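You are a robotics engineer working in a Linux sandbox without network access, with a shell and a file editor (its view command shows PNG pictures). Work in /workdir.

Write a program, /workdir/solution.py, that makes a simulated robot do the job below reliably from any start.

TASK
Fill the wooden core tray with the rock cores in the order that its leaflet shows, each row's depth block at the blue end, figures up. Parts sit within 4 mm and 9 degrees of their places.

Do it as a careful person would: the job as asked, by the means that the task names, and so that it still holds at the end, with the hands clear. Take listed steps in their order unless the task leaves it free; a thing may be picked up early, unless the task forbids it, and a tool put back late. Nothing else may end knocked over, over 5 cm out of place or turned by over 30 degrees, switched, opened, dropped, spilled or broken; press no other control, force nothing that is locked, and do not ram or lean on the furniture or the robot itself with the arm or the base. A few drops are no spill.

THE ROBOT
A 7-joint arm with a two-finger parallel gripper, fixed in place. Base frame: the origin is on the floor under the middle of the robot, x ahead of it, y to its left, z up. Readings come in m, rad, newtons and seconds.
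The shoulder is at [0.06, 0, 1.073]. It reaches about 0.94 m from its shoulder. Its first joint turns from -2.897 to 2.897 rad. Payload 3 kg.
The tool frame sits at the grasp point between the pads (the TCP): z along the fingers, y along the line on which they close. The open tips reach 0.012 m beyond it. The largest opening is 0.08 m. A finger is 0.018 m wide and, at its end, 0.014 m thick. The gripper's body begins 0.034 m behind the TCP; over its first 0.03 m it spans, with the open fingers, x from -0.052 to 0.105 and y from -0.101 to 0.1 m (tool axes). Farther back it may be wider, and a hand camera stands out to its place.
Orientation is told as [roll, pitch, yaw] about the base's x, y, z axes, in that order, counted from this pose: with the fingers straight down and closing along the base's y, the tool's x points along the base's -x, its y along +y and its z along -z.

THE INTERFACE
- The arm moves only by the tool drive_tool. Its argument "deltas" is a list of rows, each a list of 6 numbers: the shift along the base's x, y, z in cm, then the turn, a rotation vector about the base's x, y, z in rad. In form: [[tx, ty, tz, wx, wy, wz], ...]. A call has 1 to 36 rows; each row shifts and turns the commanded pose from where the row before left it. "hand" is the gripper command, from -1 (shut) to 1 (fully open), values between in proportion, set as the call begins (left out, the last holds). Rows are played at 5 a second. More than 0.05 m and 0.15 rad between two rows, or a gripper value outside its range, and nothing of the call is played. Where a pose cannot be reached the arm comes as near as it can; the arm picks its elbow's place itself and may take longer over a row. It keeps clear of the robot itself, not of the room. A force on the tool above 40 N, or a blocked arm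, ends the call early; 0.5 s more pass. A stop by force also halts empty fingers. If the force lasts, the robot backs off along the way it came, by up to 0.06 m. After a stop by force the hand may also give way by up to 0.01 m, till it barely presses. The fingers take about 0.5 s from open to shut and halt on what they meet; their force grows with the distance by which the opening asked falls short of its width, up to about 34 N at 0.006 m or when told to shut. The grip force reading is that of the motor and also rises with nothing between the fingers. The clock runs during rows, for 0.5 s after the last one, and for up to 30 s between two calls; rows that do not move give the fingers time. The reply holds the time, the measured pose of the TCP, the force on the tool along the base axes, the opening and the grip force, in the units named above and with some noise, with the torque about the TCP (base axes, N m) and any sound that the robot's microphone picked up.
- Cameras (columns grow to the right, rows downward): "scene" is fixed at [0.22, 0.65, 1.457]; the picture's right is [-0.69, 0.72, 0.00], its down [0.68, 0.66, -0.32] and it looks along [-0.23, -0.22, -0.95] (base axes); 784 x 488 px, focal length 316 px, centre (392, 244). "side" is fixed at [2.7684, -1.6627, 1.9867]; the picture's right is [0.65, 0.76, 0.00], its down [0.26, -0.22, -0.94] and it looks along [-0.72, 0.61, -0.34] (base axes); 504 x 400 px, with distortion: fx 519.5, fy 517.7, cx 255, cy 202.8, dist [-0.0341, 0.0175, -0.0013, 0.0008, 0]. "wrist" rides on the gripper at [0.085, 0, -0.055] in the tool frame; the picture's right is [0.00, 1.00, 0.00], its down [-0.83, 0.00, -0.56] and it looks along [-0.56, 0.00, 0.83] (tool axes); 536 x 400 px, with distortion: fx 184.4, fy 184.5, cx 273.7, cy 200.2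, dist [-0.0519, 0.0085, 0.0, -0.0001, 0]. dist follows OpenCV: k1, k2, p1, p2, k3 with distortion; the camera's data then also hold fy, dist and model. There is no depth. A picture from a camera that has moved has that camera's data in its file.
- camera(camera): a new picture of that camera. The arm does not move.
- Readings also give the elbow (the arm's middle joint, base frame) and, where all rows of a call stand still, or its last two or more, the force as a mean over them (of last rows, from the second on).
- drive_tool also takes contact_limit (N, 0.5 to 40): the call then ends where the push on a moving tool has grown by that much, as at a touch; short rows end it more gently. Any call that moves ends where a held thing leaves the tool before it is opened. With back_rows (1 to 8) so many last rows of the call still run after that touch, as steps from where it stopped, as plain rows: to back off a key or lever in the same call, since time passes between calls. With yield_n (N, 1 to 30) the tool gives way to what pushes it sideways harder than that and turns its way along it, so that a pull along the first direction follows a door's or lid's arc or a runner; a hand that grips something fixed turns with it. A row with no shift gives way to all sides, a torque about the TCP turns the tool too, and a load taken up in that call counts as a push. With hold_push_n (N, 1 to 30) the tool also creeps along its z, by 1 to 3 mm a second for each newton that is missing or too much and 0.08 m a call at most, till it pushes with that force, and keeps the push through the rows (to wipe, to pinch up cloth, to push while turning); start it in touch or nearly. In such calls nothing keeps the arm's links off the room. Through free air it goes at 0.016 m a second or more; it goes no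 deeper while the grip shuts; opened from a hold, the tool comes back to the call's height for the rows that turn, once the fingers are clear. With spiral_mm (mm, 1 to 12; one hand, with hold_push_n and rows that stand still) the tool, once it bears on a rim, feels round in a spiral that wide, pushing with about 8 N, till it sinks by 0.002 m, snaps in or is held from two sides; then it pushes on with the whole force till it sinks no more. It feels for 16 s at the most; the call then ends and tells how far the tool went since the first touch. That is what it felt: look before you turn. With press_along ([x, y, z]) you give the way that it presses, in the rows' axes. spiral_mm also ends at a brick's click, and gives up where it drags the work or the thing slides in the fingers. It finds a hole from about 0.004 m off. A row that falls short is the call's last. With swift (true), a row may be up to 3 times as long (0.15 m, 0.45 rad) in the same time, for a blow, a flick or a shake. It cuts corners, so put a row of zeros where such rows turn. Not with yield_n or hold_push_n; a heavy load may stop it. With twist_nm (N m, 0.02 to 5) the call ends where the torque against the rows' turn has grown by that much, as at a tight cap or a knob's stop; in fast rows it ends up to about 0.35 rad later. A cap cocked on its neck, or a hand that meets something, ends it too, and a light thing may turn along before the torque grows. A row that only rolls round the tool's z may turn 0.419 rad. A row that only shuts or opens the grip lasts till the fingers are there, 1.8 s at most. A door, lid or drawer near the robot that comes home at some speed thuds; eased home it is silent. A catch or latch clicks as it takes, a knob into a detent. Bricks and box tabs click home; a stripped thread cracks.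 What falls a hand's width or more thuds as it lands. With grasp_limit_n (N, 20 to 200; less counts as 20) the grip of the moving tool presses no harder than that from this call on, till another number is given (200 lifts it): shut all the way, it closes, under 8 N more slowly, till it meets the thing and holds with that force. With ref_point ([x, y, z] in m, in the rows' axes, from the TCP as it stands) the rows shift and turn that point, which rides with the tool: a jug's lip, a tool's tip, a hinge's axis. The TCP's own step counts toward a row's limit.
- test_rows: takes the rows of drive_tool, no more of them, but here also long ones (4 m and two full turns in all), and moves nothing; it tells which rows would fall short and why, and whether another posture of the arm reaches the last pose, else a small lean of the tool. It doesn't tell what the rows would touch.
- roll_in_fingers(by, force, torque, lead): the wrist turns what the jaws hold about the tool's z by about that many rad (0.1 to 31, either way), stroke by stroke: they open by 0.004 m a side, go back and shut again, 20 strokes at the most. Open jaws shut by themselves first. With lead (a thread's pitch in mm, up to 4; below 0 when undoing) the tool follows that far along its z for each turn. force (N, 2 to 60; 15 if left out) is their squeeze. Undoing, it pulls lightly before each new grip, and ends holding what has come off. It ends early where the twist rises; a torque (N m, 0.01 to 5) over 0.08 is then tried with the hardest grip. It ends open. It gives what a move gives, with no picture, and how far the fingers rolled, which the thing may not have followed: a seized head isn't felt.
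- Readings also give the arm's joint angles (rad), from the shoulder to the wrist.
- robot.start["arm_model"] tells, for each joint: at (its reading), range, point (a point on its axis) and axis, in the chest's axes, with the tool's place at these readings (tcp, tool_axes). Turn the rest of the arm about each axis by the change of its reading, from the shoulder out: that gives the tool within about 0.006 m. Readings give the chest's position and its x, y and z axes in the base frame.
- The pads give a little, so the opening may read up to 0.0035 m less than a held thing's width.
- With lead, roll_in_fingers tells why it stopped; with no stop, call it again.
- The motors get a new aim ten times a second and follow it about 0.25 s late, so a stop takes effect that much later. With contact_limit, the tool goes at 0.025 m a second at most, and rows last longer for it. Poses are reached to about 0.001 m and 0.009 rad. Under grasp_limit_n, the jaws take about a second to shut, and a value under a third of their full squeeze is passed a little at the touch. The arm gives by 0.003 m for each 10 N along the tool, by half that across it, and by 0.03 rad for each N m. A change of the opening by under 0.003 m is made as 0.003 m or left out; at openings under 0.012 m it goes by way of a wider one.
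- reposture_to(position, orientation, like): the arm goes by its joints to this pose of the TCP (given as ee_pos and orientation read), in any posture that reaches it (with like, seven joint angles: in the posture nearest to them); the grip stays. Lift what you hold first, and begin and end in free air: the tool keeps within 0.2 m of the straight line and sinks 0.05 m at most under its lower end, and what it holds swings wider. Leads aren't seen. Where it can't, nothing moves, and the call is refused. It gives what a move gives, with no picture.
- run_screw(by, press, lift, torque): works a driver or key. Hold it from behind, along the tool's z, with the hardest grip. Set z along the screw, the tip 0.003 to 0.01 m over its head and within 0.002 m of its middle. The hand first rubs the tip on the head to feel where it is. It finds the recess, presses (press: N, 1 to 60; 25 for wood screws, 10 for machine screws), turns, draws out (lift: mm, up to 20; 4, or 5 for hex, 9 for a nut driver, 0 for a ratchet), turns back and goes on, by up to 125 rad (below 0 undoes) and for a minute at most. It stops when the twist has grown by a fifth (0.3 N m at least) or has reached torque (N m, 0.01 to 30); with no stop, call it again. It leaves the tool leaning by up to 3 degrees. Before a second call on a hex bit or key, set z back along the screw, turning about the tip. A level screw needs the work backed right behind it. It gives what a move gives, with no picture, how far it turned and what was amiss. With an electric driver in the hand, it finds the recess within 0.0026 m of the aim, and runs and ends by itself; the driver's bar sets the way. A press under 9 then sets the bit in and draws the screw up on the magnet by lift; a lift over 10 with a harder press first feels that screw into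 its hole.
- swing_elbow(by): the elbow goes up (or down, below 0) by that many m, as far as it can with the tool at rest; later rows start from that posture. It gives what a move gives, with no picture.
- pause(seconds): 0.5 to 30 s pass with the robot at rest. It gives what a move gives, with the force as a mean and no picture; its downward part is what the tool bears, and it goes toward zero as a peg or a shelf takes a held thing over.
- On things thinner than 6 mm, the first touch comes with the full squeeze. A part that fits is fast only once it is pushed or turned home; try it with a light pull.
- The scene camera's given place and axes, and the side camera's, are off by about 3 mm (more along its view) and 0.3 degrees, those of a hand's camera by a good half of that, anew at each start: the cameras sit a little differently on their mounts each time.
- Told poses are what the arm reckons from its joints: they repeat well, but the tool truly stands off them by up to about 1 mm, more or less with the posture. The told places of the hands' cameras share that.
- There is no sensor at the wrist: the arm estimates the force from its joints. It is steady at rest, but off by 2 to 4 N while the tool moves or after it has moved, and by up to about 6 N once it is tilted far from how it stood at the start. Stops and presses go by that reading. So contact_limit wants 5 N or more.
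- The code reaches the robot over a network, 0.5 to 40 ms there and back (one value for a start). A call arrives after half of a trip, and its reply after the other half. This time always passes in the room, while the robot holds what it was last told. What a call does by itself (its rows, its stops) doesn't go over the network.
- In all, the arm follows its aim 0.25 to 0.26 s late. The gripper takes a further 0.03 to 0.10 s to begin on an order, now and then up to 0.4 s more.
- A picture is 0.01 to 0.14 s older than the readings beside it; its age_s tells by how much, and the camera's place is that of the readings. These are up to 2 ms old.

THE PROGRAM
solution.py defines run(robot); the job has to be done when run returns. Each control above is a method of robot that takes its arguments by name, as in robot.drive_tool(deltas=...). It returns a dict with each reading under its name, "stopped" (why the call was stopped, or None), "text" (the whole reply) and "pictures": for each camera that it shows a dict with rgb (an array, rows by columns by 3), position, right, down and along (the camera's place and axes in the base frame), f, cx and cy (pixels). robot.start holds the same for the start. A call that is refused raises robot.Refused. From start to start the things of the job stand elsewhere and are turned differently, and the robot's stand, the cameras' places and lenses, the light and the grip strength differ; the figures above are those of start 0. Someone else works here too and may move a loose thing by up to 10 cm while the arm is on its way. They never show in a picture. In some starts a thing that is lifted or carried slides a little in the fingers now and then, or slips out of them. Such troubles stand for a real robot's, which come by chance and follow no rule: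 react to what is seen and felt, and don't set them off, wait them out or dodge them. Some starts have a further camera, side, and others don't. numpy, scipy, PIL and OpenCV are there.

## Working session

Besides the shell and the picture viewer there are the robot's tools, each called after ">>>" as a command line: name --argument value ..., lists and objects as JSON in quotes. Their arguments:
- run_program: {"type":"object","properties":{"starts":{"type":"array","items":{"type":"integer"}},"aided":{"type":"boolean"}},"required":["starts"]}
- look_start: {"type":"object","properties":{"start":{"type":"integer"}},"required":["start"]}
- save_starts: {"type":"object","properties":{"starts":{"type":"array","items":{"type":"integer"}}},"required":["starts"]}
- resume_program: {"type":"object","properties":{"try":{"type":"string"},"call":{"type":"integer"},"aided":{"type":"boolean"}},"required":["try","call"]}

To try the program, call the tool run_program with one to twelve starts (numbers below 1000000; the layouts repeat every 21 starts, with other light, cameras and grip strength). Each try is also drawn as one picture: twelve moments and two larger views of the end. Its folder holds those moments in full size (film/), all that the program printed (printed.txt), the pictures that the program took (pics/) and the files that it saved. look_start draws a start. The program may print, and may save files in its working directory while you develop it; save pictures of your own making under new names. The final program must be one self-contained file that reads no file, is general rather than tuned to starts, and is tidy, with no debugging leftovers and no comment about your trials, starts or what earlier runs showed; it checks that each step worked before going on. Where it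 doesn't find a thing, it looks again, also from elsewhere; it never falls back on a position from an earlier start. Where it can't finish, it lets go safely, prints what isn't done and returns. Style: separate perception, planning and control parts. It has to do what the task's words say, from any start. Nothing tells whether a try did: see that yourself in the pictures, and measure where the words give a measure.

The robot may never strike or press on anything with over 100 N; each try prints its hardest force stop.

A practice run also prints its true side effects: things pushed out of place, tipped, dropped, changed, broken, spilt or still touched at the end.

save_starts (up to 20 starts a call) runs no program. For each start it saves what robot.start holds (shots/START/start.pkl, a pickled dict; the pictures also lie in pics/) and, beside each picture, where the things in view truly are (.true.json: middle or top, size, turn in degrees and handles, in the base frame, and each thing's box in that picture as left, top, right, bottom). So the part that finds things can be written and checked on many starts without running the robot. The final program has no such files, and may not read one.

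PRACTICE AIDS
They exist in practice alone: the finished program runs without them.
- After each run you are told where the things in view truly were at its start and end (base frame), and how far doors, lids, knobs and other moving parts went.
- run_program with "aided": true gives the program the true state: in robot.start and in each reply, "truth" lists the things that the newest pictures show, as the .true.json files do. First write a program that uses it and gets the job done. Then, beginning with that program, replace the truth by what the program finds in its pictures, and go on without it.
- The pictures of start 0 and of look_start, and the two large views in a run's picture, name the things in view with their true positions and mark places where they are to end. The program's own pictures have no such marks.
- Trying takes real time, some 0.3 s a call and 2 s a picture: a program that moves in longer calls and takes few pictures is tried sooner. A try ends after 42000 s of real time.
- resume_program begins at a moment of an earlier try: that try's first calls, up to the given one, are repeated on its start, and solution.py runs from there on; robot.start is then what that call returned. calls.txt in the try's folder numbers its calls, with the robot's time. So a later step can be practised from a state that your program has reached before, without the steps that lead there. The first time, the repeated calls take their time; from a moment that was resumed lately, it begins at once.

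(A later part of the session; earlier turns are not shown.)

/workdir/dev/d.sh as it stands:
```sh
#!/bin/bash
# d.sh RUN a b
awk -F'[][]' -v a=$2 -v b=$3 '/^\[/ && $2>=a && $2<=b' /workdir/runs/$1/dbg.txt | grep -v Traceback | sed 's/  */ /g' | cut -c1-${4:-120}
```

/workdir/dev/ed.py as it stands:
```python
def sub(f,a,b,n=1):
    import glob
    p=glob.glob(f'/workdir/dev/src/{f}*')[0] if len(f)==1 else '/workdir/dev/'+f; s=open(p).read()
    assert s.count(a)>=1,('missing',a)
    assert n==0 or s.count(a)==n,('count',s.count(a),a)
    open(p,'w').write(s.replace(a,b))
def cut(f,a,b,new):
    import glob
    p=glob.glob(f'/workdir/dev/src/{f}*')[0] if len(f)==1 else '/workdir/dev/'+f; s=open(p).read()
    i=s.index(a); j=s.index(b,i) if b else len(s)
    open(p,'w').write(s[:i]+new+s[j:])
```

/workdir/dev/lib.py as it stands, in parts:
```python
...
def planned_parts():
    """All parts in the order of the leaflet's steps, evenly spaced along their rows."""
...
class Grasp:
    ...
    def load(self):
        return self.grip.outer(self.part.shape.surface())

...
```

>>> run_program --starts '[77,78,79,80,81,82,89,94]'

```text
start 77: the program ran to its end; ended at 541 s after 313 calls; force stops 0; side effects: none; picture: runs/025_start77/film.png
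truly, at the start (base frame, m): red depth block middle [0.332, -0.236, 0.759], turned -156.0 degrees; long sandstone core middle [0.719, -0.029, 0.766], turned -138.0 degrees; short sandstone core middle [0.128, -0.376, 0.758], turned 118.0 degrees; medium sandstone core middle [0.732, -0.207, 0.766], turned -138.0 degrees; medium limestone core middle [0.685, -0.155, 0.766], turned -138.0 degrees; yellow depth block middle [0.405, -0.112, 0.759], turned -112.0 degrees; short limestone core middle [0.464, -0.049, 0.758], turned 52.0 degrees; long limestone core middle [0.151, -0.592, 0.766], turned -134.0 degrees; short schist core middle [0.766, -0.081, 0.766], turned -138.0 degrees; long schist core middle [0.212, -0.341, 0.758], turned 144.0 degrees; white depth block middle [0.423, -0.206, 0.759], turned -174.0 degrees; long basalt core middle [0.278, -0.561, 0.766], turned -134.0 degrees; short basalt core middle [0.638, -0.104, 0.766], turned -138.0 degrees; short granite core middle [0.228, -0.512, 0.766], turned -134.0 degrees; long granite core middle [0.728, 0.219, 0.758], turned -1.0 degrees; gneiss core middle [0.857, -0.173, 0.762], turned -71.0 degrees
truly, at the end (base frame, m): red depth block middle [0.623, -0.284, 0.774], turned 135.0 degrees; long sandstone core middle [0.583, -0.324, 0.773], turned -134.0 degrees; short sandstone core middle [0.533, -0.374, 0.773], turned -135.0 degrees; medium sandstone core middle [0.495, -0.411, 0.773], turned -135.0 degrees; medium limestone core middle [0.444, -0.463, 0.773], turned -135.0 degrees; yellow depth block middle [0.582, -0.246, 0.774], turned -45.0 degrees; short limestone core middle [0.558, -0.269, 0.773], turned 45.0 degrees; long limestone core middle [0.507, -0.32, 0.773], turned -135.0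 degrees; short schist core middle [0.455, -0.373, 0.773], turned -135.0 degrees; long schist core middle [0.409, -0.419, 0.773], turned -135.0 degrees; white depth block middle [0.544, -0.205, 0.774], turned 135.0 degrees; long basalt core middle [0.512, -0.236, 0.773], turned -135.0 degrees; short basalt core middle [0.473, -0.275, 0.773], turned -135.0 degrees; short granite core middle [0.444, -0.304, 0.773], turned -135.0 degrees; long granite core middle [0.406, -0.346, 0.773], turned 45.0 degrees; gneiss core middle [0.36, -0.391, 0.773], turned -134.0 degrees
All depth blocks and cores are in their places.

start 78: the program ran to its end; ended at 618 s after 347 calls; force stops 0; side effects: none; picture: runs/025_start78/film.png
truly, at the start (base frame, m): red depth block middle [0.399, 0.257, 0.759], turned 141.0 degrees; long sandstone core middle [0.074, 0.674, 0.766], turned -51.0 degrees; short sandstone core middle [0.438, 0.087, 0.758], turned 172.0 degrees; medium sandstone core middle [0.252, 0.677, 0.766], turned -51.0 degrees; medium limestone core middle [0.198, 0.633, 0.766], turned -51.0 degrees; yellow depth block middle [0.173, 0.463, 0.759], turned -165.0 degrees; short limestone core middle [0.194, 0.364, 0.758], turned 117.0 degrees; long limestone core middle [0.73, 0.14, 0.766], turned -18.0 degrees; short schist core middle [0.129, 0.719, 0.766], turned -51.0 degrees; long schist core middle [0.513, -0.006, 0.758], turned 149.0 degrees; white depth block middle [0.243, 0.407, 0.759], turned 112.0 degrees; long basalt core middle [0.646, 0.24, 0.766], turned -18.0 degrees; short basalt core middle [0.144, 0.589, 0.766], turned -51.0 degrees; short granite core middle [0.625, 0.174, 0.766], turned -18.0 degrees; long granite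 core middle [-0.062, 0.573, 0.758], turned 119.0 degrees; gneiss core middle [0.294, 0.847, 0.758], turned -43.0 degrees
truly, at the end (base frame, m): red depth block middle [0.356, 0.551, 0.774], turned -135.0 degrees; long sandstone core middle [0.397, 0.511, 0.773], turned -45.0 degrees; short sandstone core middle [0.444, 0.462, 0.773], turned -45.0 degrees; medium sandstone core middle [0.483, 0.424, 0.773], turned -45.0 degrees; medium limestone core middle [0.533, 0.374, 0.773], turned -44.0 degrees; yellow depth block middle [0.316, 0.513, 0.774], turned -134.0 degrees; short limestone core middle [0.34, 0.489, 0.773], turned 135.0 degrees; long limestone core middle [0.391, 0.437, 0.773], turned -45.0 degrees; short schist core middle [0.443, 0.385, 0.773], turned -45.0 degrees; long schist core middle [0.49, 0.339, 0.773], turned 136.0 degrees; white depth block middle [0.276, 0.474, 0.774], turned 46.0 degrees; long basalt core middle [0.306, 0.443, 0.773], turned -45.0 degrees; short basalt core middle [0.346, 0.403, 0.773], turned -45.0 degrees; short granite core middle [0.375, 0.374, 0.773], turned -45.0 degrees; long granite core middle [0.415, 0.333, 0.773], turned 135.0 degrees; gneiss core middle [0.461, 0.29, 0.773], turned 135.0 degrees
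Setback: the 96 mm limestone core left the fingers.
All depth blocks and cores are in their places.

start 79: the program ran to its end; ended at 577 s after 327 calls; force stops 0; side effects: none; picture: runs/025_start79/film.png
truly, at the start (base frame, m): red depth block middle [0.315, 0.258, 0.759], turned 136.0 degrees; long sandstone core middle [0.088, 0.612, 0.766], turned -45.0 degrees; short sandstone core middle [0.477, 0.056, 0.758], turned -35.0 degrees; medium sandstone core middle [0.409, 0.67, 0.758], turned -42.0 degrees; medium limestone core middle [0.216, 0.583, 0.766], turned -45.0 degrees; yellow depth block middle [0.193, 0.372, 0.759], turned 12.0 degrees; short limestone core middle [0.045, 0.477, 0.758], turned -30.0 degrees; long limestone core middle [0.878, 0.08, 0.758], turned -130.0 degrees; short schist core middle [0.093, 0.775, 0.758], turned 49.0 degrees; long schist core middle [0.565, 0.146, 0.766], turned -26.0 degrees; white depth block middle [0.242, 0.409, 0.759], turned -74.0 degrees; long basalt core middle [0.626, 0.272, 0.766], turned -26.0 degrees; short basalt core middle [0.166, 0.534, 0.766], turned -45.0 degrees; short granite core middle [0.595, 0.209, 0.766], turned -26.0 degrees; long granite core middle [0.039, 0.562, 0.766], turned -45.0 degrees; gneiss core middle [0.315, 0.754, 0.758], turned 106.0 degrees
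truly, at the end (base frame, m): red depth block middle [0.355, 0.552, 0.774], turned -135.0 degrees; long sandstone core middle [0.395, 0.512, 0.773], turned -45.0 degrees; short sandstone core middle [0.445, 0.461, 0.773], turned -45.0 degrees; medium sandstone core middle [0.482, 0.424, 0.773], turned -45.0 degrees; medium limestone core middle [0.532, 0.375, 0.773], turned -45.0 degrees; yellow depth block middle [0.316, 0.513, 0.774], turned 44.0 degrees; short limestone core middle [0.34, 0.488, 0.773], turned -46.0 degrees; long limestone core middle [0.394, 0.438, 0.773], turned -45.0 degrees; short schist core middle [0.443, 0.385, 0.773], turned -45.0 degrees; long schist core middle [0.49, 0.338, 0.773], turned -45.0 degrees; white depth block middle [0.276, 0.473, 0.774], turned 45.0 degrees; long basalt core middle [0.306, 0.442, 0.773], turned -45.0 degrees; short basalt core middle [0.346, 0.403, 0.773], turned -45.0 degrees; short granite core middle [0.375, 0.374, 0.773], turned -45.0 degrees; long granite core middle [0.416, 0.333, 0.773], turned -45.0 degrees; gneiss core middle [0.46, 0.286, 0.773], turned 135.0 degrees
Setback: the 68 mm basalt core left the fingers.
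All depth blocks and cores are in their places.

start 80: the program ran to its end; ended at 550 s after 311 calls; force stops 0; side effects: none; picture: runs/025_start80/film.png
truly, at the start (base frame, m): red depth block middle [0.459, 0.08, 0.759], turned 27.0 degrees; long sandstone core middle [0.088, 0.541, 0.766], turned -45.0 degrees; short sandstone core middle [0.566, -0.052, 0.758], turned 123.0 degrees; medium sandstone core middle [0.409, 0.576, 0.758], turned 84.0 degrees; medium limestone core middle [0.216, 0.513, 0.766], turned -45.0 degrees; yellow depth block middle [0.264, 0.262, 0.759], turned -163.0 degrees; short limestone core middle [0.217, 0.356, 0.758], turned -46.0 degrees; long limestone core middle [0.685, 0.08, 0.766], turned -42.0 degrees; short schist core middle [0.138, 0.59, 0.766], turned -45.0 degrees; long schist core middle [0.415, 0.123, 0.758], turned -149.0 degrees; white depth block middle [0.323, 0.186, 0.759], turned -109.0 degrees; long basalt core middle [0.65, 0.206, 0.766], turned -42.0 degrees; short basalt core middle [0.166, 0.463, 0.766], turned -45.0 degrees; short granite core middle [0.603, 0.154, 0.766], turned -42.0 degrees; long granite core middle [0.105, 0.335, 0.758], turned 129.0 degrees; gneiss core middle [0.268, 0.643, 0.758], turned -40.0 degrees
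truly, at the end (base frame, m): red depth block middle [0.355, 0.48, 0.774], turned 45.0 degrees; long sandstone core middle [0.395, 0.44, 0.773], turned -45.0 degrees; short sandstone core middle [0.444, 0.391, 0.773], turned 134.0 degrees; medium sandstone core middle [0.48, 0.351, 0.773], turned 135.0 degrees; medium limestone core middle [0.532, 0.304, 0.773], turned -45.0 degrees; yellow depth block middle [0.315, 0.441, 0.774], turned -135.0 degrees; short limestone core middle [0.341, 0.419, 0.773], turned -45.0 degrees; long limestone core middle [0.392, 0.365, 0.773], turned -45.0 degrees; short schist core middle [0.443, 0.314, 0.773], turned -45.0 degrees; long schist core middle [0.49, 0.267, 0.773], turned -45.0 degrees; white depth block middle [0.276, 0.401, 0.774], turned -135.0 degrees; long basalt core middle [0.306, 0.37, 0.773], turned -45.0 degrees; short basalt core middle [0.345, 0.332, 0.773], turned -45.0 degrees; short granite core middle [0.375, 0.302, 0.773], turned -45.0 degrees; long granite core middle [0.416, 0.262, 0.773], turned 135.0 degrees; gneiss core middle [0.46, 0.218, 0.773], turned -45.0 degrees
All depth blocks and cores are in their places.

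start 81: the program ran to its end; ended at 706 s after 400 calls; force stops 0; side effects: none; picture: runs/025_start81/film.png
truly, at the start (base frame, m): red depth block middle [0.436, -0.128, 0.759], turned 18.0 degrees; long sandstone core middle [0.462, 0.305, 0.766], turned -91.0 degrees; short sandstone core middle [0.391, -0.24, 0.758], turned 11.0 degrees; medium sandstone core middle [0.725, 0.33, 0.758], turned 171.0 degrees; medium limestone core middle [0.53, 0.194, 0.766], turned -91.0 degrees; yellow depth block middle [0.42, 0.033, 0.759], turned -40.0 degrees; short limestone core middle [0.39, 0.196, 0.766], turned -91.0 degrees; long limestone core middle [0.514, -0.454, 0.766], turned -108.0 degrees; short schist core middle [0.518, 0.433, 0.758], turned 42.0 degrees; long schist core middle [0.394, -0.201, 0.758], turned -179.0 degrees; white depth block middle [0.414, -0.065, 0.759], turned -16.0 degrees; long basalt core middle [0.614, -0.372, 0.766], turned -108.0 degrees; short basalt core middle [0.46, 0.195, 0.766], turned -91.0 degrees; short granite core middle [0.548, -0.35, 0.766], turned -108.0 degrees; long granite core middle [0.442, 0.471, 0.758], turned -81.0 degrees; gneiss core middle [0.602, 0.303, 0.766], turned -91.0 degrees
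truly, at the end (base frame, m): red depth block middle [0.64, 0.089, 0.774], turned 1.0 degrees; long sandstone core middle [0.64, 0.032, 0.773], turned -90.0 degrees; short sandstone core middle [0.641, -0.037, 0.773], turned 90.0 degrees; medium sandstone core middle [0.641, -0.091, 0.773], turned 89.0 degrees; medium limestone core middle [0.641, -0.162, 0.773], turned -90.0 degrees; yellow depth block middle [0.584, 0.088, 0.774], turned 0.0 degrees; short limestone core middle [0.584, 0.055, 0.773], turned -90.0 degrees; long limestone core middle [0.585, -0.018, 0.773], turned -90.0 degrees; short schist core middle [0.587, -0.092, 0.773], turned 90.0 degrees; long schist core middle [0.585, -0.158, 0.773], turned -90.0 degrees; white depth block middle [0.529, 0.089, 0.774], turned 0.0 degrees; long basalt core middle [0.529, 0.045, 0.773], turned -90.0 degrees; short basalt core middle [0.529, -0.009, 0.773], turned -90.0 degrees; short granite core middle [0.529, -0.051, 0.773], turned -90.0 degrees; long granite core middle [0.529, -0.109, 0.773], turned -90.0 degrees; gneiss core middle [0.529, -0.172, 0.773], turned -90.0 degrees
Setback: the 40 mm sandstone core left the fingers.
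Setback: the 40 mm sandstone core left the fingers.
All depth blocks and cores are in their places.

start 82: the program ran to its end; ended at 652 s after 385 calls; force stops 0; side effects: none; picture: runs/025_start82/film.png
truly, at the start (base frame, m): red depth block middle [0.548, -0.001, 0.759], turned 89.0 degrees; long sandstone core middle [0.609, 0.422, 0.766], turned -84.0 degrees; short sandstone core middle [0.476, -0.217, 0.758], turned -86.0 degrees; medium sandstone core middle [0.76, 0.327, 0.766], turned -84.0 degrees; medium limestone core middle [0.69, 0.32, 0.766], turned -84.0 degrees; yellow depth block middle [0.559, 0.056, 0.759], turned -164.0 degrees; short limestone core middle [0.462, 0.306, 0.758], turned -124.0 degrees; long limestone core middle [0.669, -0.317, 0.766], turned -93.0 degrees; short schist core middle [0.679, 0.429, 0.766], turned -84.0 degrees; long schist core middle [0.493, -0.086, 0.758], turned 57.0 degrees; white depth block middle [0.491, 0.132, 0.759], turned -137.0 degrees; long basalt core middle [0.745, -0.211, 0.766], turned -93.0 degrees; short basalt core middle [0.581, 0.327, 0.766], turned -85.0 degrees; short granite core middle [0.675, -0.207, 0.766], turned -93.0 degrees; long granite core middle [0.539, 0.415, 0.766], turned -84.0 degrees; gneiss core middle [0.799, 0.493, 0.762], turned -170.0 degrees
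truly, at the end (base frame, m): red depth block middle [0.739, 0.19, 0.774], turned -180.0 degrees; long sandstone core middle [0.741, 0.133, 0.773], turned -90.0 degrees; short sandstone core middle [0.741, 0.063, 0.773], turned -90.0 degrees; medium sandstone core middle [0.741, 0.009, 0.773], turned -90.0 degrees; medium limestone core middle [0.741, -0.061, 0.773], turned -90.0 degrees; yellow depth block middle [0.684, 0.19, 0.774], turned 180.0 degrees; short limestone core middle [0.685, 0.155, 0.773], turned -90.0 degrees; long limestone core middle [0.685, 0.082, 0.773], turned -90.0 degrees; short schist core middle [0.685, 0.008, 0.773], turned -89.0 degrees; long schist core middle [0.686, -0.058, 0.773], turned 90.0 degrees; white depth block middle [0.629, 0.189, 0.774], turned 180.0 degrees; long basalt core middle [0.628, 0.145, 0.773], turned -90.0 degrees; short basalt core middle [0.629, 0.09, 0.773], turned -90.0 degrees; short granite core middle [0.629, 0.049, 0.773], turned -90.0 degrees; long granite core middle [0.629, -0.009, 0.773], turned -90.0 degrees; gneiss core middle [0.63, -0.073, 0.773], turned 90.0 degrees
Setback: the 48 mm limestone core left the fingers.
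Setback: the 48 mm schist core left the fingers.
All depth blocks and cores are in their places.

start 89: the program ran to its end; ended at 586 s after 331 calls; force stops 0; side effects: none; picture: runs/025_start89/film.png
truly, at the start (base frame, m): red depth block middle [0.319, -0.274, 0.759], turned 146.0 degrees; long sandstone core middle [0.762, -0.036, 0.766], turned -129.0 degrees; short sandstone core middle [0.156, -0.426, 0.758], turned 19.0 degrees; medium sandstone core middle [0.803, -0.209, 0.766], turned -129.0 degrees; medium limestone core middle [0.748, -0.166, 0.766], turned -129.0 degrees; yellow depth block middle [0.384, -0.176, 0.759], turned 61.0 degrees; short limestone core middle [0.546, 0.018, 0.758], turned 71.0 degrees; long limestone core middle [0.196, -0.66, 0.766], turned -124.0 degrees; short schist core middle [0.816, -0.079, 0.766], turned -129.0 degrees; long schist core middle [0.228, -0.309, 0.758], turned 113.0 degrees; white depth block middle [0.39, -0.262, 0.759], turned 27.0 degrees; long basalt core middle [0.316, -0.609, 0.766], turned -124.0 degrees; short basalt core middle [0.693, -0.122, 0.766], turned -129.0 degrees; short granite core middle [0.281, -0.368, 0.758], turned 58.0 degrees; long granite core middle [0.629, 0.076, 0.758], turned -155.0 degrees; gneiss core middle [0.871, -0.123, 0.766], turned -129.0 degrees
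truly, at the end (base frame, m): red depth block middle [0.622, -0.283, 0.774], turned 137.0 degrees; long sandstone core middle [0.582, -0.324, 0.773], turned -135.0 degrees; short sandstone core middle [0.533, -0.374, 0.773], turned 45.0 degrees; medium sandstone core middle [0.494, -0.413, 0.773], turned -135.0 degrees; medium limestone core middle [0.443, -0.463, 0.773], turned -135.0 degrees; yellow depth block middle [0.583, -0.244, 0.774], turned 135.0 degrees; short limestone core middle [0.559, -0.268, 0.773], turned 45.0 degrees; long limestone core middle [0.507, -0.32, 0.773], turned -135.0 degrees; short schist core middle [0.454, -0.373, 0.773], turned -135.0 degrees; long schist core middle [0.408, -0.419, 0.773], turned -135.0 degrees; white depth block middle [0.543, -0.205, 0.774], turned -45.0 degrees; long basalt core middle [0.512, -0.236, 0.773], turned -135.0 degrees; short basalt core middle [0.473, -0.276, 0.773], turned -135.0 degrees; short granite core middle [0.444, -0.304, 0.773], turned 45.0 degrees; long granite core middle [0.403, -0.345, 0.773], turned -135.0 degrees; gneiss core middle [0.358, -0.389, 0.773], turned -135.0 degrees
All depth blocks and cores are in their places.

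start 94: the program ran to its end; ended at 564 s after 315 calls; force stops 0; side effects: none; picture: runs/025_start94/film.png
truly, at the start (base frame, m): red depth block middle [0.384, 0.131, 0.759], turned -11.0 degrees; long sandstone core middle [0.484, 0.622, 0.758], turned -173.0 degrees; short sandstone core middle [0.338, -0.238, 0.758], turned 121.0 degrees; medium sandstone core middle [0.681, 0.255, 0.758], turned -72.0 degrees; medium limestone core middle [0.509, 0.409, 0.766], turned -88.0 degrees; yellow depth block middle [0.348, 0.282, 0.759], turned 146.0 degrees; short limestone core middle [0.369, 0.405, 0.766], turned -88.0 degrees; long limestone core middle [0.558, -0.341, 0.758], turned 14.0 degrees; short schist core middle [0.505, 0.519, 0.766], turned -88.0 degrees; long schist core middle [0.462, -0.154, 0.766], turned -75.0 degrees; white depth block middle [0.355, 0.054, 0.759], turned -93.0 degrees; long basalt core middle [0.597, -0.118, 0.766], turned -75.0 degrees; short basalt core middle [0.439, 0.407, 0.766], turned -88.0 degrees; short granite core middle [0.53, -0.136, 0.766], turned -75.0 degrees; long granite core middle [0.365, 0.515, 0.766], turned -88.0 degrees; gneiss core middle [0.688, 0.416, 0.758], turned 39.0 degrees
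truly, at the end (base frame, m): red depth block middle [0.591, 0.29, 0.774], turned 0.0 degrees; long sandstone core middle [0.591, 0.231, 0.773], turned 90.0 degrees; short sandstone core middle [0.59, 0.163, 0.773], turned -90.0 degrees; medium sandstone core middle [0.591, 0.109, 0.773], turned -90.0 degrees; medium limestone core middle [0.59, 0.037, 0.773], turned -90.0 degrees; yellow depth block middle [0.535, 0.289, 0.774], turned -179.0 degrees; short limestone core middle [0.535, 0.255, 0.773], turned -90.0 degrees; long limestone core middle [0.537, 0.181, 0.773], turned 90.0 degrees; short schist core middle [0.535, 0.108, 0.773], turned -90.0 degrees; long schist core middle [0.534, 0.042, 0.773], turned -90.0 degrees; white depth block middle [0.48, 0.289, 0.774], turned -180.0 degrees; long basalt core middle [0.479, 0.246, 0.773], turned -90.0 degrees; short basalt core middle [0.479, 0.191, 0.773], turned -90.0 degrees; short granite core middle [0.479, 0.149, 0.773], turned -89.0 degrees; long granite core middle [0.479, 0.092, 0.773], turned -90.0 degrees; gneiss core middle [0.478, 0.029, 0.773], turned 91.0 degrees
All depth blocks and cores are in their places.
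```

```bash
cd /workdir/dev; cat judge.py; python3 rep.py 025; for d in ../runs/025*; do echo $d $(grep calib $d/dbg.txt | tail -1 | sed 's/.*\] \[/[/') $(grep refit_tray $d/dbg.txt | tail -1); done; ls ../runs/025_start77; grep -rl "truly" ../runs/025_start77 | head
```

```text
"""judge.py: lines on stdin 'start trayx trayy yaw : x y x y ...' (mm, in the order of the run's truth output)"""
import sys,numpy as np
from lib import *
P=planned_parts(); order=[P[1]]+P[3:7]+[P[0]]+P[7:11]+[P[2]]+P[11:]
pl=np.array([p.place[:2] for p in order])*1000
for l in sys.stdin:
    if ':' not in l: continue
    a,b=l.split(':'); s,x,y,yaw=map(float,a.split()); q=np.array(b.split(),float).reshape(16,2)
    R=turn(Z*np.radians(yaw))[:2,:2]; e=(q-(x,y))@R-pl
    print(int(s),'max %.1f'%norm(e).max(),order[norm(e).argmax()].name,'| x',' '.join('%.1f'%v for v in e[:,0]),'| y %.1f..%.1f'%(e[:,1].min(),e[:,1].max()))
== 025_start77 [313] cpu 53.2525
   seen x 2.0 -0.2 -0.1 -0.9 0.2 -0.9 0.5 1.0 -0.6 -0.5 -1.0 0.1 0.2 -0.4 -1.3 -0.7 max xy 2.0
== 025_start80 [311] cpu 67.9599
   seen x 0.1 0.1 0.8 -0.7 -0.0 -0.8 -2.0 -0.8 -0.3 -1.0 -0.6 0.2 -0.8 0.1 -0.0 -1.6 max xy 2.6
== 025_start94 [315] cpu 75.8474
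   [170]   short row 15 the force on the tool  [0.7, 0.2, 1.9]
   seen x 0.7 -0.4 0.6 0.3 -0.7 -0.8 0.9 0.3 -0.3 -0.3 -0.2 -0.2 -0.4 0.1 -0.4 -0.9 max xy 1.5
== 025_start89 [331] cpu 60.5351
   [256] PICKED gran40 tilt 0 w [40.0, 54.0, 40.0] grip [0.4, 0.0, 6.1] twist 0.5 direct False
   [257] ASIDE gran40 [0.2269, -0.1185, 0.0243]
   seen x 0.1 -0.9 0.9 -0.5 0.5 0.6 0.7 -0.2 -0.5 0.6 -0.7 0.4 1.0 0.1 0.3 -1.2 max xy 2.4
== 025_start79 [327] cpu 61.983
   [153]   short row 15 the force on the tool  [-0.1, 1.2, 2.3]
   [212]   short row 9 the force on the tool  [0.1, 0.0, 1.0]
   [224]   short row 5 the held thing left th [-0.3, -0.7, -22.0]
   [224] SETBACK the 68 mm basalt core left the fingers
   seen x 0.5 0.2 0.3 -0.1 0.4 -0.7 -0.8 0.8 0.5 -0.8 -0.8 -0.6 0.2 0.2 0.3 -0.7 max xy 2.0
== 025_start78 [347] cpu 64.7634
   [174]   short row 6 the held thing left th [0.2, -0.2, -7.0]
   [174] SETBACK the 96 mm limestone core left the fingers
   [306] PICKED gnei52 tilt 45 w [52.0, 66.0, 52.0] grip [1.4, 0.0, 9.1] twist 2.2 direct False
   [307] ASIDE gnei52 [-0.2134, -0.1192, 0.0274]
   [310]   short row 18 the force on the tool  [0.0, 0.2, -0.4]
   seen x 0.5 1.1 -0.1 0.8 -0.3 0.4 -0.3 0.1 -1.0 -1.5 -1.4 -0.4 -0.4 -0.4 -0.6 -1.5 max xy 1.7
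== 025_start82 [385] cpu 74.5246
   [35] PICKED yell tilt 0 w [18.0, 32.0, 18.1] grip [-2.2, -0.0, 12.0] twist 0.2 direct False
   [36] ASIDE yell [-0.0394, -0.147, 0.0302]
   [91] TRAY MOVED
   [181]   short row 8 the held thing left th [-0.4, -0.7, 0.9]
   [181] SETBACK the 48 mm limestone core left the fingers
   [229]   short row 6 the held thing left th [-0.5, 0.6, -7.0]
   [229] SETBACK the 48 mm schist core left the fingers
   [344] PICKED gnei52 tilt 38 w [36.0, 50.0, 35.5] grip [3.9, -0.0, 14.0] twist 2.5 direct False
   [345] ASIDE gnei52 [-0.4602, -0.1547, 0.0305]
   seen x -0.2 -0.6 0.3 -1.7 -0.2 -1.3 -1.4 0.4 -1.3 -0.6 -0.1 0.3 0.2 -0.9 0.6 -0.3 max xy 1.9
== 025_start81 [400] cpu 68.1634
   [103] PICKED sand40 tilt 0 w [40.0, 54.0, 39.9] grip [-0.2, -0.0, 5.9] twist 2.4 direct False
   [104] ASIDE sand40 [0.25, 0.105, 0.0239]
   [124]   short row 7 the held thing left th [34.5, -178.4, 0.8]
   [124] SETBACK the 40 mm sandstone core left the fingers
   [137] PICKED sand40 tilt 50 w [36.0, 50.0, 36.3] grip [-12.1, 0.0, 6.5] twist -1.0 direct False
   [138] ASIDE sand40 [0.2745, 0.1224, 0.0207]
   [158]   short row 10 the held thing left th [43.7, -154.8, 0.2]
   [158] SETBACK the 40 mm sandstone core left the fingers
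   [171] PICKED sand40 tilt 50 w [36.0, 50.0, 37.2] grip [-13.8, -0.0, 6.8] twist 1.6 direct False
   [172] ASIDE sand40 [0.2639, 0.1293, 0.0197]
   [299]   short row 9 the force on the tool  [-0.0, -0.0, 0.6]
   seen x 1.5 0.2 0.3 -0.6 0.0 -0.3 -0.9 0.3 -1.1 -0.2 -0.8 0.7 -0.5 -0.0 0.0 -0.6 max xy 2.3
../runs/025_start77 [0.4841, -0.3433, 0.7394] -135.0213 [312] refit_tray 0.9804999828338623 [0.4847, -0.3431, 0.7395] -134.9656
../runs/025_start78 [0.4141, 0.414, 0.7397] -45.093 [346] refit_tray 0.9864000082015991 [0.4137, 0.4143, 0.7395] -45.0156
../runs/025_start79 [0.4133, 0.4137, 0.7387] -45.0892 [326] refit_tray 0.9667999744415283 [0.4131, 0.414, 0.7387] -45.0127
../runs/025_start80 [0.4141, 0.3423, 0.7399] -44.8656 [310] refit_tray 0.9937999844551086 [0.4139, 0.3427, 0.7401] -44.8463
../runs/025_start81 [0.5846, -0.0504, 0.74] -89.9425 [399] refit_tray 0.9753999710083008 [0.5844, -0.0496, 0.7399] -89.8865
../runs/025_start82 [0.6852, 0.0505, 0.7408] -89.7244 [384] refit_tray 0.9581000208854675 [0.6857, 0.0517, 0.7409] -89.7812
../runs/025_start89 [0.4844, -0.3433, 0.7397] -134.9072 [330] refit_tray 0.9696000218391418 [0.4848, -0.3428, 0.7397] -134.8956
../runs/025_start94 [0.5347, 0.1499, 0.7394] -90.0997 [314] refit_tray 0.9769999980926514 [0.5345, 0.1502, 0.7395] -90.0635
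calls.txt
dbg.txt
film
film.png
log.pkl
pics
printed.txt
solution.py
../runs/025_start77/solution.py
```

```bash
cd /workdir/dev; python3 judge.py <<'E'
77 484.4 -343 -135 : 623 -284 583 -324 533 -374 495 -411 444 -463 582 -246 558 -269 507 -320 455 -373 409 -419 544 -205 512 -236 473 -275 444 -304 406 -346 360 -391
78 413.7 413.7 -45 : 356 551 397 511 444 462 483 424 533 374 316 513 340 489 391 437 443 385 490 339 276 474 306 443 346 403 375 374 415 333 461 290
79 413.7 413.7 -45 : 355 552 395 512 445 461 482 424 532 375 316 513 340 488 394 438 443 385 490 338 276 473 306 442 346 403 375 374 416 333 460 286
80 413.7 343 -45 : 355 480 395 440 444 391 480 351 532 304 315 441 341 419 392 365 443 314 490 267 276 401 306 370 345 332 375 302 416 262 460 218
81 585 -50 -90 : 640 89 640 32 641 -37 641 -91 641 -162 584 88 584 55 585 -18 587 -92 585 -158 529 89 529 45 529 -9 529 -51 529 -109 529 -172
82 685 50 -90 : 739 190 741 133 741 63 741 9 741 -61 684 190 685 155 685 82 685 8 686 -58 629 189 628 145 629 90 629 49 629 -9 630 -73
89 484.4 -343 -135 : 622 -283 582 -324 533 -374 494 -413 443 -463 583 -244 559 -268 507 -320 454 -373 408 -419 543 -205 512 -236 473 -276 444 -304 403 -345 358 -389
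94 535 150 -90 : 591 290 591 231 590 163 591 109 590 37 535 289 535 255 537 181 535 108 534 42 480 289 479 246 479 191 479 149 479 92 478 29
E
./d.sh 025_start81 100 200 | grep -v confirm; ./d.sh 025_start82 84 100| grep -v confirm
```

```text
77 max 2.4 95 mm sandstone core | x -0.4 -2.0 -0.4 -1.6 1.1 1.7 0.3 -1.2 -0.7 -1.3 -0.2 -0.0 -0.3 -0.7 -1.6 -0.7 | y -1.1..1.7
78 max 2.1 95 mm sandstone core | x 1.4 0.6 -0.7 -0.4 0.1 0.0 -0.7 -1.5 -1.7 -1.6 -0.4 -1.7 -0.6 -1.0 -1.2 -1.7 | y -1.1..2.0
79 max 3.3 96 mm limestone core | x 0.0 -1.6 0.7 -1.2 -1.3 0.0 0.0 -0.1 -1.7 -0.9 0.3 -1.0 -0.6 -1.0 -0.5 0.5 | y -2.6..3.3
80 max 2.6 65 mm sandstone core | x 1.0 -0.6 -0.5 -0.9 -1.1 0.2 -0.5 0.1 -1.4 -0.6 1.2 -0.1 -1.1 -0.1 -0.2 -1.4 | y -2.5..2.3
81 max 2.1 48 mm schist core | x 0.3 -0.8 -1.0 -1.2 -0.3 1.3 -0.3 -1.0 -0.7 -0.3 0.6 0.1 -1.3 -0.7 -0.1 -0.6 | y -1.0..2.0
82 max 2.1 95 mm sandstone core | x -0.7 -1.8 -1.0 -1.2 -1.3 -0.7 -0.3 -1.0 -0.7 -0.3 0.6 0.1 -0.3 -0.7 -0.1 0.4 | y -2.0..1.0
89 max 2.0 52 mm gneiss core | x -0.4 -1.3 -0.4 0.5 1.8 -0.4 -1.1 -1.2 0.0 -0.6 0.6 -0.0 0.4 -0.7 -0.2 -0.7 | y -1.9..1.3
94 max 2.5 52 mm gneiss core | x -0.7 0.2 -1.0 -1.2 0.7 0.3 -0.3 0.0 -0.7 -0.3 0.6 -0.9 -1.3 -0.7 -1.1 -1.6 | y -2.0..2.0
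[103] PICKED sand40 tilt 0 w [40.0, 54.0, 39.9] grip [-0.2, -0.0, 5.9] twist 2.4 direct False
[104] ASIDE sand40 [0.25, 0.105, 0.0239]
[106] held True [1.0, 1.0, 1.0] [0.0, -0.0, 0.0] 
[122] PICKED sand40 tilt 0 w [36.0, 50.0, 35.4] grip [0.2, -0.0, 6.5] twist 0.0 direct True
[124] short stopped in row 7: the held thing left the tool; the commanded pose is now the measured one [34.5, -178.4, 0.
[124] SETBACK the 40 mm sandstone core left the fingers
[130] review 3 missing []
[137] PICKED sand40 tilt 50 w [36.0, 50.0, 36.3] grip [-12.1, 0.0, 6.5] twist -1.0 direct False
[138] ASIDE sand40 [0.2745, 0.1224, 0.0207]
[140] held True [0.57, 0.56, 0.95] [-0.2, -0.6, -52.3] 
[156] PICKED sand40 tilt 0 w [36.0, 50.0, 35.4] grip [-0.1, 0.0, 6.3] twist 0.1 direct True
[158] short stopped in row 10: the held thing left the tool; the commanded pose is now the measured one [43.7, -154.8, 0
[158] SETBACK the 40 mm sandstone core left the fingers
[164] review 3 missing []
[171] PICKED sand40 tilt 50 w [36.0, 50.0, 37.2] grip [-13.8, -0.0, 6.8] twist 1.6 direct False
[172] ASIDE sand40 [0.2639, 0.1293, 0.0197]
[174] held True [1.0, 1.0, 1.0] [0.0, 0.0, 0.0] 
[190] PICKED sand40 tilt 0 w [36.0, 50.0, 35.4] grip [0.4, -0.0, 5.4] twist 1.5 direct True
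[193] held True [0.88, 0.89, 0.92] [0.0, 0.0, 0.0] 
[200] SEAT sand40 [-0.7, 1.0, 0.0] 0.0 deg
[88] PICKED whit tilt 0 w [36.0, 50.0, 35.9] grip [-3.0, 0.0, 11.1] twist 2.0 direct True
[91] held True [0.93, 0.96, 0.96] [0.0, -0.0, -0.0] 
[91] TRAY MOVED
[97] refit_tray 0.8924999833106995 [0.6856, 0.051, 0.7406] -89.7707
```

View /workdir/runs/025_start81/film.png

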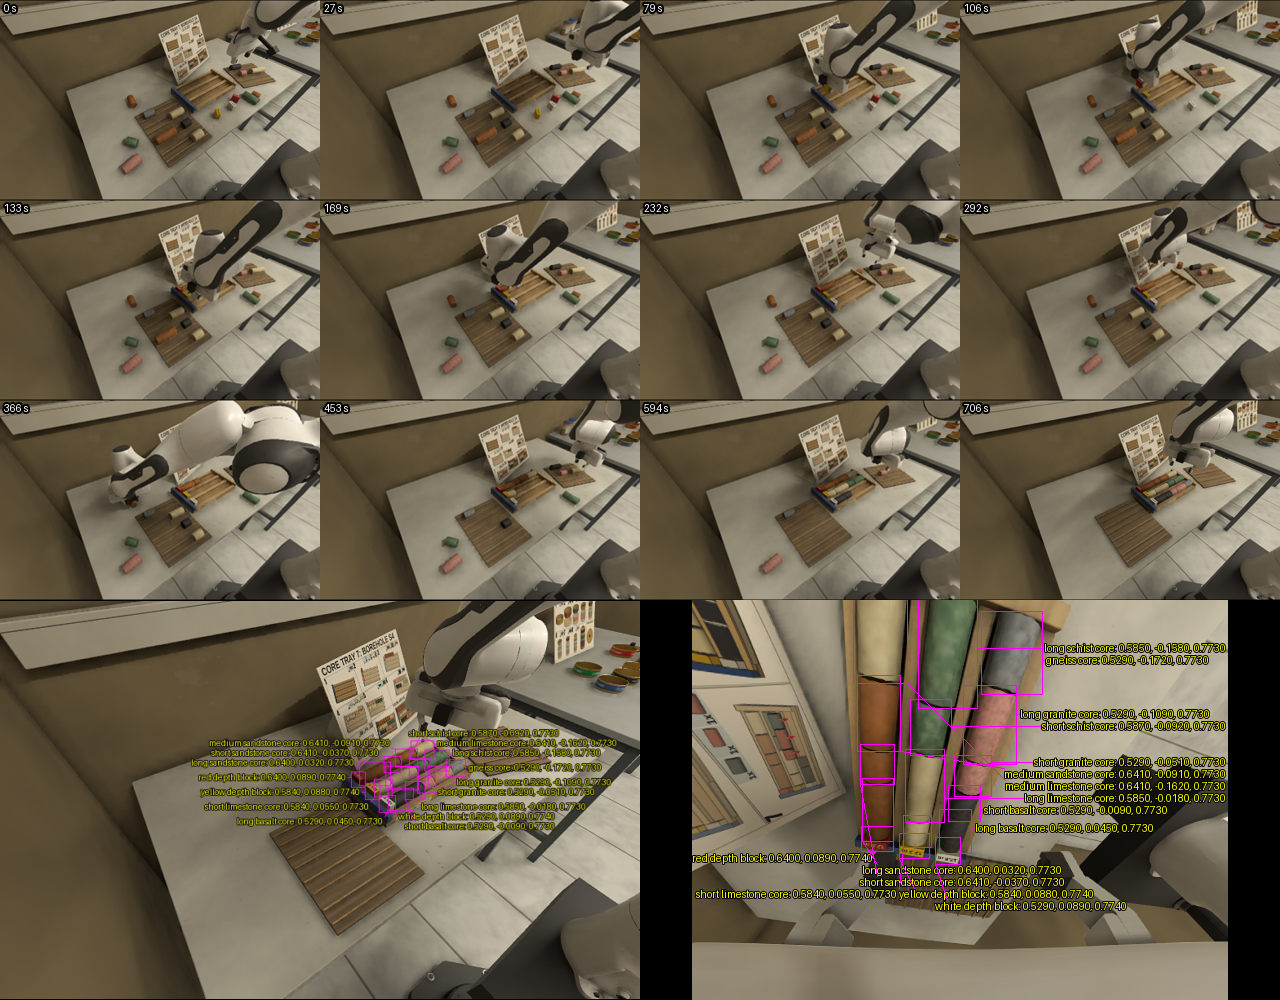

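```bash
cd /workdir/dev; cat slips.py; python3 slips.py 2>&1 | cut -c1-200 | tail -60
```

```text
"""all slips: where, how fast, where the part went"""
from replay import *
import sys,re
for f in sorted(sum([glob.glob(f'/workdir/runs/{a}*/log.pkl') for a in sys.argv[1:]],[])):
    D=open(f.replace('log.pkl','dbg.txt')).read()
    if 'left the fingers' not in D: continue
    L=pickle.load(open(f,'rb')); arm=Arm(Fake(L)); P={p.name:p for p in planned_parts()}
    tray=Pose(*[d['notes']['state']['tray'] for n,k,d in L if 'state' in d.get('notes',{})][-1])
    for m in re.finditer(r'\[(\d+)\] SETBACK the (.*) left the fingers',D):
        i=int(m[1]); p=P[m[2]]
        while i>0 and 'left the tool' not in (L[i][2].get('stopped') or '') and int(m[1])-i<3: i-=1
        n,kw,d=L[i]; arm._read(d); row=re.search(r'row (\d+)',d['stopped'] or 'row 1'); row=int(row[1]); v=np.array(kw.get('deltas',[[0]*6]))[row-1]
        later=[t for n,k,e in L[i:i+12] for t in e.get('truth',[]) if t['name']==tname(p)]
        print(f[14:-8],i,short(p),'at',np.round(tray.inner(arm.tool.p),3),'row',row,'/',len(kw.get('deltas',[])),'v',np.round(v[:3]@tray.R*5),'axis',np.round(arm.tool.R[:,0]@tray.R,1)[:2],'->',[np.round(tray.inner(np.array(t['centre'])),3).tolist() for t in later[:1]+later[-1:]])
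```

```bash
cd /workdir/dev; python3 - <<'E'
from ed import *
sub('slips.py',"        print(f[14:-8]","""        k=[q.name for q in planned_parts()].index(p.name); seen=[e['notes']['state']['parts'][k] for n,kk,e in L[i:i+60] if 'state' in e.get('notes',{})]; seen=[s for s in seen if s]
        if not later and seen: later=[{'centre':seen[0][0]}]
        later=later[-1:]
        print(f[14:-8]""")
sub('slips.py',"later[:1]+later[-1:]","later")
E
python3 slips.py 009 01 025 2>&1 | cut -c1-200 | tail -70
```

```text
009_start1 54 red at [ 0.073 -0.135  0.096] row 7 / 25 v [-6.  5. -0.] axis [ 0.9 -0.5] -> [[0.009, -0.202, 0.01]]
009_start13 37 yell at [-0.112 -0.026  0.096] row 11 / 14 v [-5.  5. -0.] axis [ 1.  -0.2] -> [[-0.075, -0.029, 0.048]]
009_start13 213 red at [ 0.072 -0.143  0.079] row 6 / 9 v [-0.  0.  4.] axis [ 1.  -0.1] -> [[0.108, -0.15, 0.01]]
009_start13 622 gnei52 at [-0.403  0.159  0.089] row 8 / 8 v [0. 0. 0.] axis [ 1.  -0.1] -> [[-0.373, 0.055, 0.027]]
011_start1 284 gran40 at [0.235 0.007 0.088] row 4 / 20 v [-6. -2. -0.] axis [1.  0.2] -> [[0.258, 0.013, 0.027]]
011_start13 104 sand40 at [ 0.332 -0.198  0.084] row 7 / 8 v [-0. -0.  4.] axis [-0.8 -0.6] -> [[0.366, -0.157, 0.018]]
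011_start13 145 sand65 at [-0.294  0.141  0.066] row 5 / 8 v [-0. -0.  5.] axis [ 1.  -0.2] -> [[-0.293, 0.141, 0.026]]
011_start3 71 whit at [-0.137 -0.055  0.095] row 12 / 12 v [0. 0. 0.] axis [1. 0.] -> [[-0.116, -0.056, 0.041]]
011_start3 280 basa68 at [ 0.046 -0.052  0.088] row 17 / 27 v [-9. -0. -0.] axis [1. 0.] -> [[0.084, -0.053, 0.034]]
015_start36 342 red at [ 0.101 -0.124  0.067] row 5 / 9 v [0. 0. 5.] axis [ 0.1 -1. ] -> [[0.096, -0.123, 0.02]]
015_start36 358 red at [-0.014 -0.045  0.096] row 10 / 21 v [-8.  6.  0.] axis [ 0.7 -0.7] -> [[-0.008, -0.051, 0.032]]
015_start36 1384 red at [-0.165  0.01   0.094] row 9 / 13 v [ 4.  7. -0.] axis [1.  0.1] -> [[-0.178, -0.013, 0.02]]
015_start36 1663 whit at [ 0.234 -0.059  0.092] row 8 / 9 v [0. 0. 3.] axis [ 0.7 -0.7] -> [[0.255, -0.083, 0.01]]
015_start36 1870 basa40 at [-0.055 -0.057  0.091] row 6 / 7 v [0. 0. 3.] axis [ 1. -0.] -> [[-0.056, -0.057, 0.034]]
015_start36 1937 gnei52 at [ 0.106 -0.056  0.081] row 5 / 7 v [0. 0. 4.] axis [ 1. -0.] -> [[0.105, -0.058, 0.034]]
015_start36 1986 schi48 at [ 0.204 -0.046  0.088] row 18 / 30 v [-9.  2. -0.] axis [ 1.  -0.3] -> [[0.223, -0.05, 0.019]]
015_start36 3818 gran40 at [0.224 0.09  0.089] row 7 / 24 v [-7. -4. -0.] axis [ 0.9 -0.3] -> [[0.379, 0.247, 0.019]]
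015_start40 276 gran40 at [ 0.257 -0.012  0.08 ] row 6 / 8 v [-0.  0.  4.] axis [ 1.  -0.1] -> [[0.356, -0.016, 0.026]]
015_start40 345 gnei52 at [-0.124 -0.129  0.105] row 22 / 32 v [ 8.  0. -0.] axis [0.9 0.4] -> [[-0.241, -0.297, -0.722]]
016_start33 87 sand95 at [-0.399 -0.118  0.088] row 8 / 8 v [0. 0. 0.] axis [ 1. -0.] -> [[-0.399, -0.118, 0.026]]
016_start33 119 sand40 at [ 0.158 -0.038  0.089] row 17 / 31 v [-8.  5. -0.] axis [ 0.4 -0.9] -> [[0.19, -0.041, 0.018]]
016_start39 117 sand40 at [ 0.211 -0.023  0.088] row 11 / 17 v [ 1.  9. -0.] axis [ 1.  -0.2] -> [[0.21, -0.038, 0.018]]
016_start48 54 red at [-0.028 -0.15   0.096] row 3 / 3 v [0. 0. 0.] axis [ 0.4 -0.9] -> [[0.039, -0.178, 0.009]]
017_start36 261 gran40 at [ 0.202 -0.034  0.088] row 9 / 22 v [-9. -1. -0.] axis [1.  0.3] -> [[0.19, -0.045, 0.02]]
018_start50 189 schi48 at [-0.391  0.048  0.08 ] row 6 / 8 v [ 0. -0.  4.] axis [ 1.  -0.2] -> [[-0.387, 0.047, 0.026]]
018_start50 255 basa40 at [-0.099 -0.13   0.087] row 7 / 14 v [ 6.  7. -0.] axis [ 1. -0.] -> [[-0.119, -0.145, 0.018]]
018_start53 240 basa40 at [-0.26  -0.089  0.087] row 7 / 8 v [-0. -0.  3.] axis [1. 0.] -> [[-0.262, -0.09, 0.026]]
019_start76 104 sand40 at [ 0.332 -0.199  0.089] row 9 / 9 v [0. 0. 0.] axis [-0.8 -0.6] -> [[0.331, -0.2, 0.018]]
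019_start76 119 sand40 at [ 0.218 -0.115  0.089] row 11 / 29 v [-7.  5. -0.] axis [-0.1 -1. ] -> []
025_start78 174 lime96 at [0.418 0.031 0.081] row 6 / 8 v [0. 0. 4.] axis [0.9 0.5] -> [[0.418, 0.031, 0.026]]
025_start79 224 basa68 at [0.25  0.05  0.067] row 5 / 8 v [0. 0. 5.] axis [0.9 0.3] -> [[0.251, 0.05, 0.026]]
025_start81 124 sand40 at [0.167 0.089 0.089] row 7 / 19 v [-8. -2. -0.] axis [ 0.2 -1. ] -> [[0.19, 0.052, 0.02]]
025_start81 158 sand40 at [0.144 0.099 0.089] row 10 / 21 v [-9. -3. -0.] axis [ 0.5 -0.9] -> [[0.262, 0.104, 0.02]]
025_start82 181 lime48 at [-0.256 -0.223  0.088] row 8 / 8 v [0. 0. 0.] axis [ 0.8 -0.6] -> [[-0.263, -0.199, 0.018]]
025_start82 229 schi48 at [-0.379 -0.005  0.08 ] row 6 / 8 v [0. 0. 4.] axis [1.  0.1] -> [[-0.379, -0.006, 0.026]]
```

```bash
cd /workdir/dev; cat leaf0.py | head -30; python3 - <<'E'
import json,glob
f=sorted(glob.glob('/workdir/shots/0/pics/*.true.json'))[0]
T=json.load(open(f)); 
for t in (T if isinstance(T,list) else T.get('things',T))[:3]: print(t)
E
```

```text
from replay import *
from scipy.optimize import least_squares
C={1:[(417,37),(620,9),(580,158),(423,186)],2:[(218,199),(321,58),(384,165),(325,278)],8:[(185,309),(274,110),(357,188),(318,338)],10:[(302,112),(441,58),(470,171),(361,240)],7:[(263,138),(367,181),(333,289),(243,229)],11:[(584,100),(670,207),(549,296),(504,182)]}
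def cor(x):
    R=turn(Z*x[2])@turn(X*(np.pi/2-x[3])); P=Pose([x[0],x[1],.743],R)
    return P,P.outer(np.array([[-x[4]/2,x[5],0],[x[4]/2,x[5],0],[x[4]/2,0,0],[-x[4]/2,0,0]]))
ims=[]
for s,c in C.items():
    v=View(util.load(s)['pictures']['scene']); t=find_tray(v); p=t.outer(Y*.2)
    r=least_squares(lambda x:(v.project(cor(x)[1])-c).ravel(),[p[0],p[1],bearing(t.R[:,0]),.4,.4,.3])
    P=cor(r.x)[0]
    print(s,t.inner(P.p).round(3),np.degrees([r.x[2]-bearing(t.R[:,0]),r.x[3]]).round(1),r.x[4:].round(4),abs(r.fun).max().round(1))
for s,c in {0:[(556,242),(8,252)],1:[(197,163),(191,485)],4:[(121,250),(401,486)],7:[(63,230),(531,342)],8:[(311,65),(506,76)],20:[(521,142),(668,431)]}.items():
    v=View(util.load(s)['pictures']['scene']); t=find_tray(v); print(s,t.inner(v.on_level(np.array(c,float),.74))[:,:2].round(3).tolist())
cal=pickle.load(open('cal6.pkl','rb'))
arm,sc,V=views('006_start12');tp,tR,mp,mR=cal[12]
util.save('t.png',util.grid([v.rgb.astype(np.uint8) for v in V],3))
{'name': 'red depth block', 'centre': [0.337, 0.353, 0.759], 'size': [0.036, 0.018, 0.038], 'yaw': -112.0, 'tilt': 0, 'foot_top_z': [0.74, 0.778], 'box': [250, 281, 269, 301]}
{'name': 'long sandstone core', 'centre': [0.088, 0.739, 0.766], 'size': [0.095, 0.036, 0.036], 'yaw': -59.0, 'tilt': 0, 'foot_top_z': [0.748, 0.784], 'box': [443, 318, 492, 346]}
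{'name': 'short sandstone core', 'centre': [0.666, 0.11, 0.766], 'size': [0.04, 0.036, 0.036], 'yaw': -30.0, 'tilt': 0, 'foot_top_z': [0.748, 0.784], 'box': [46, 312, 81, 334]}
```

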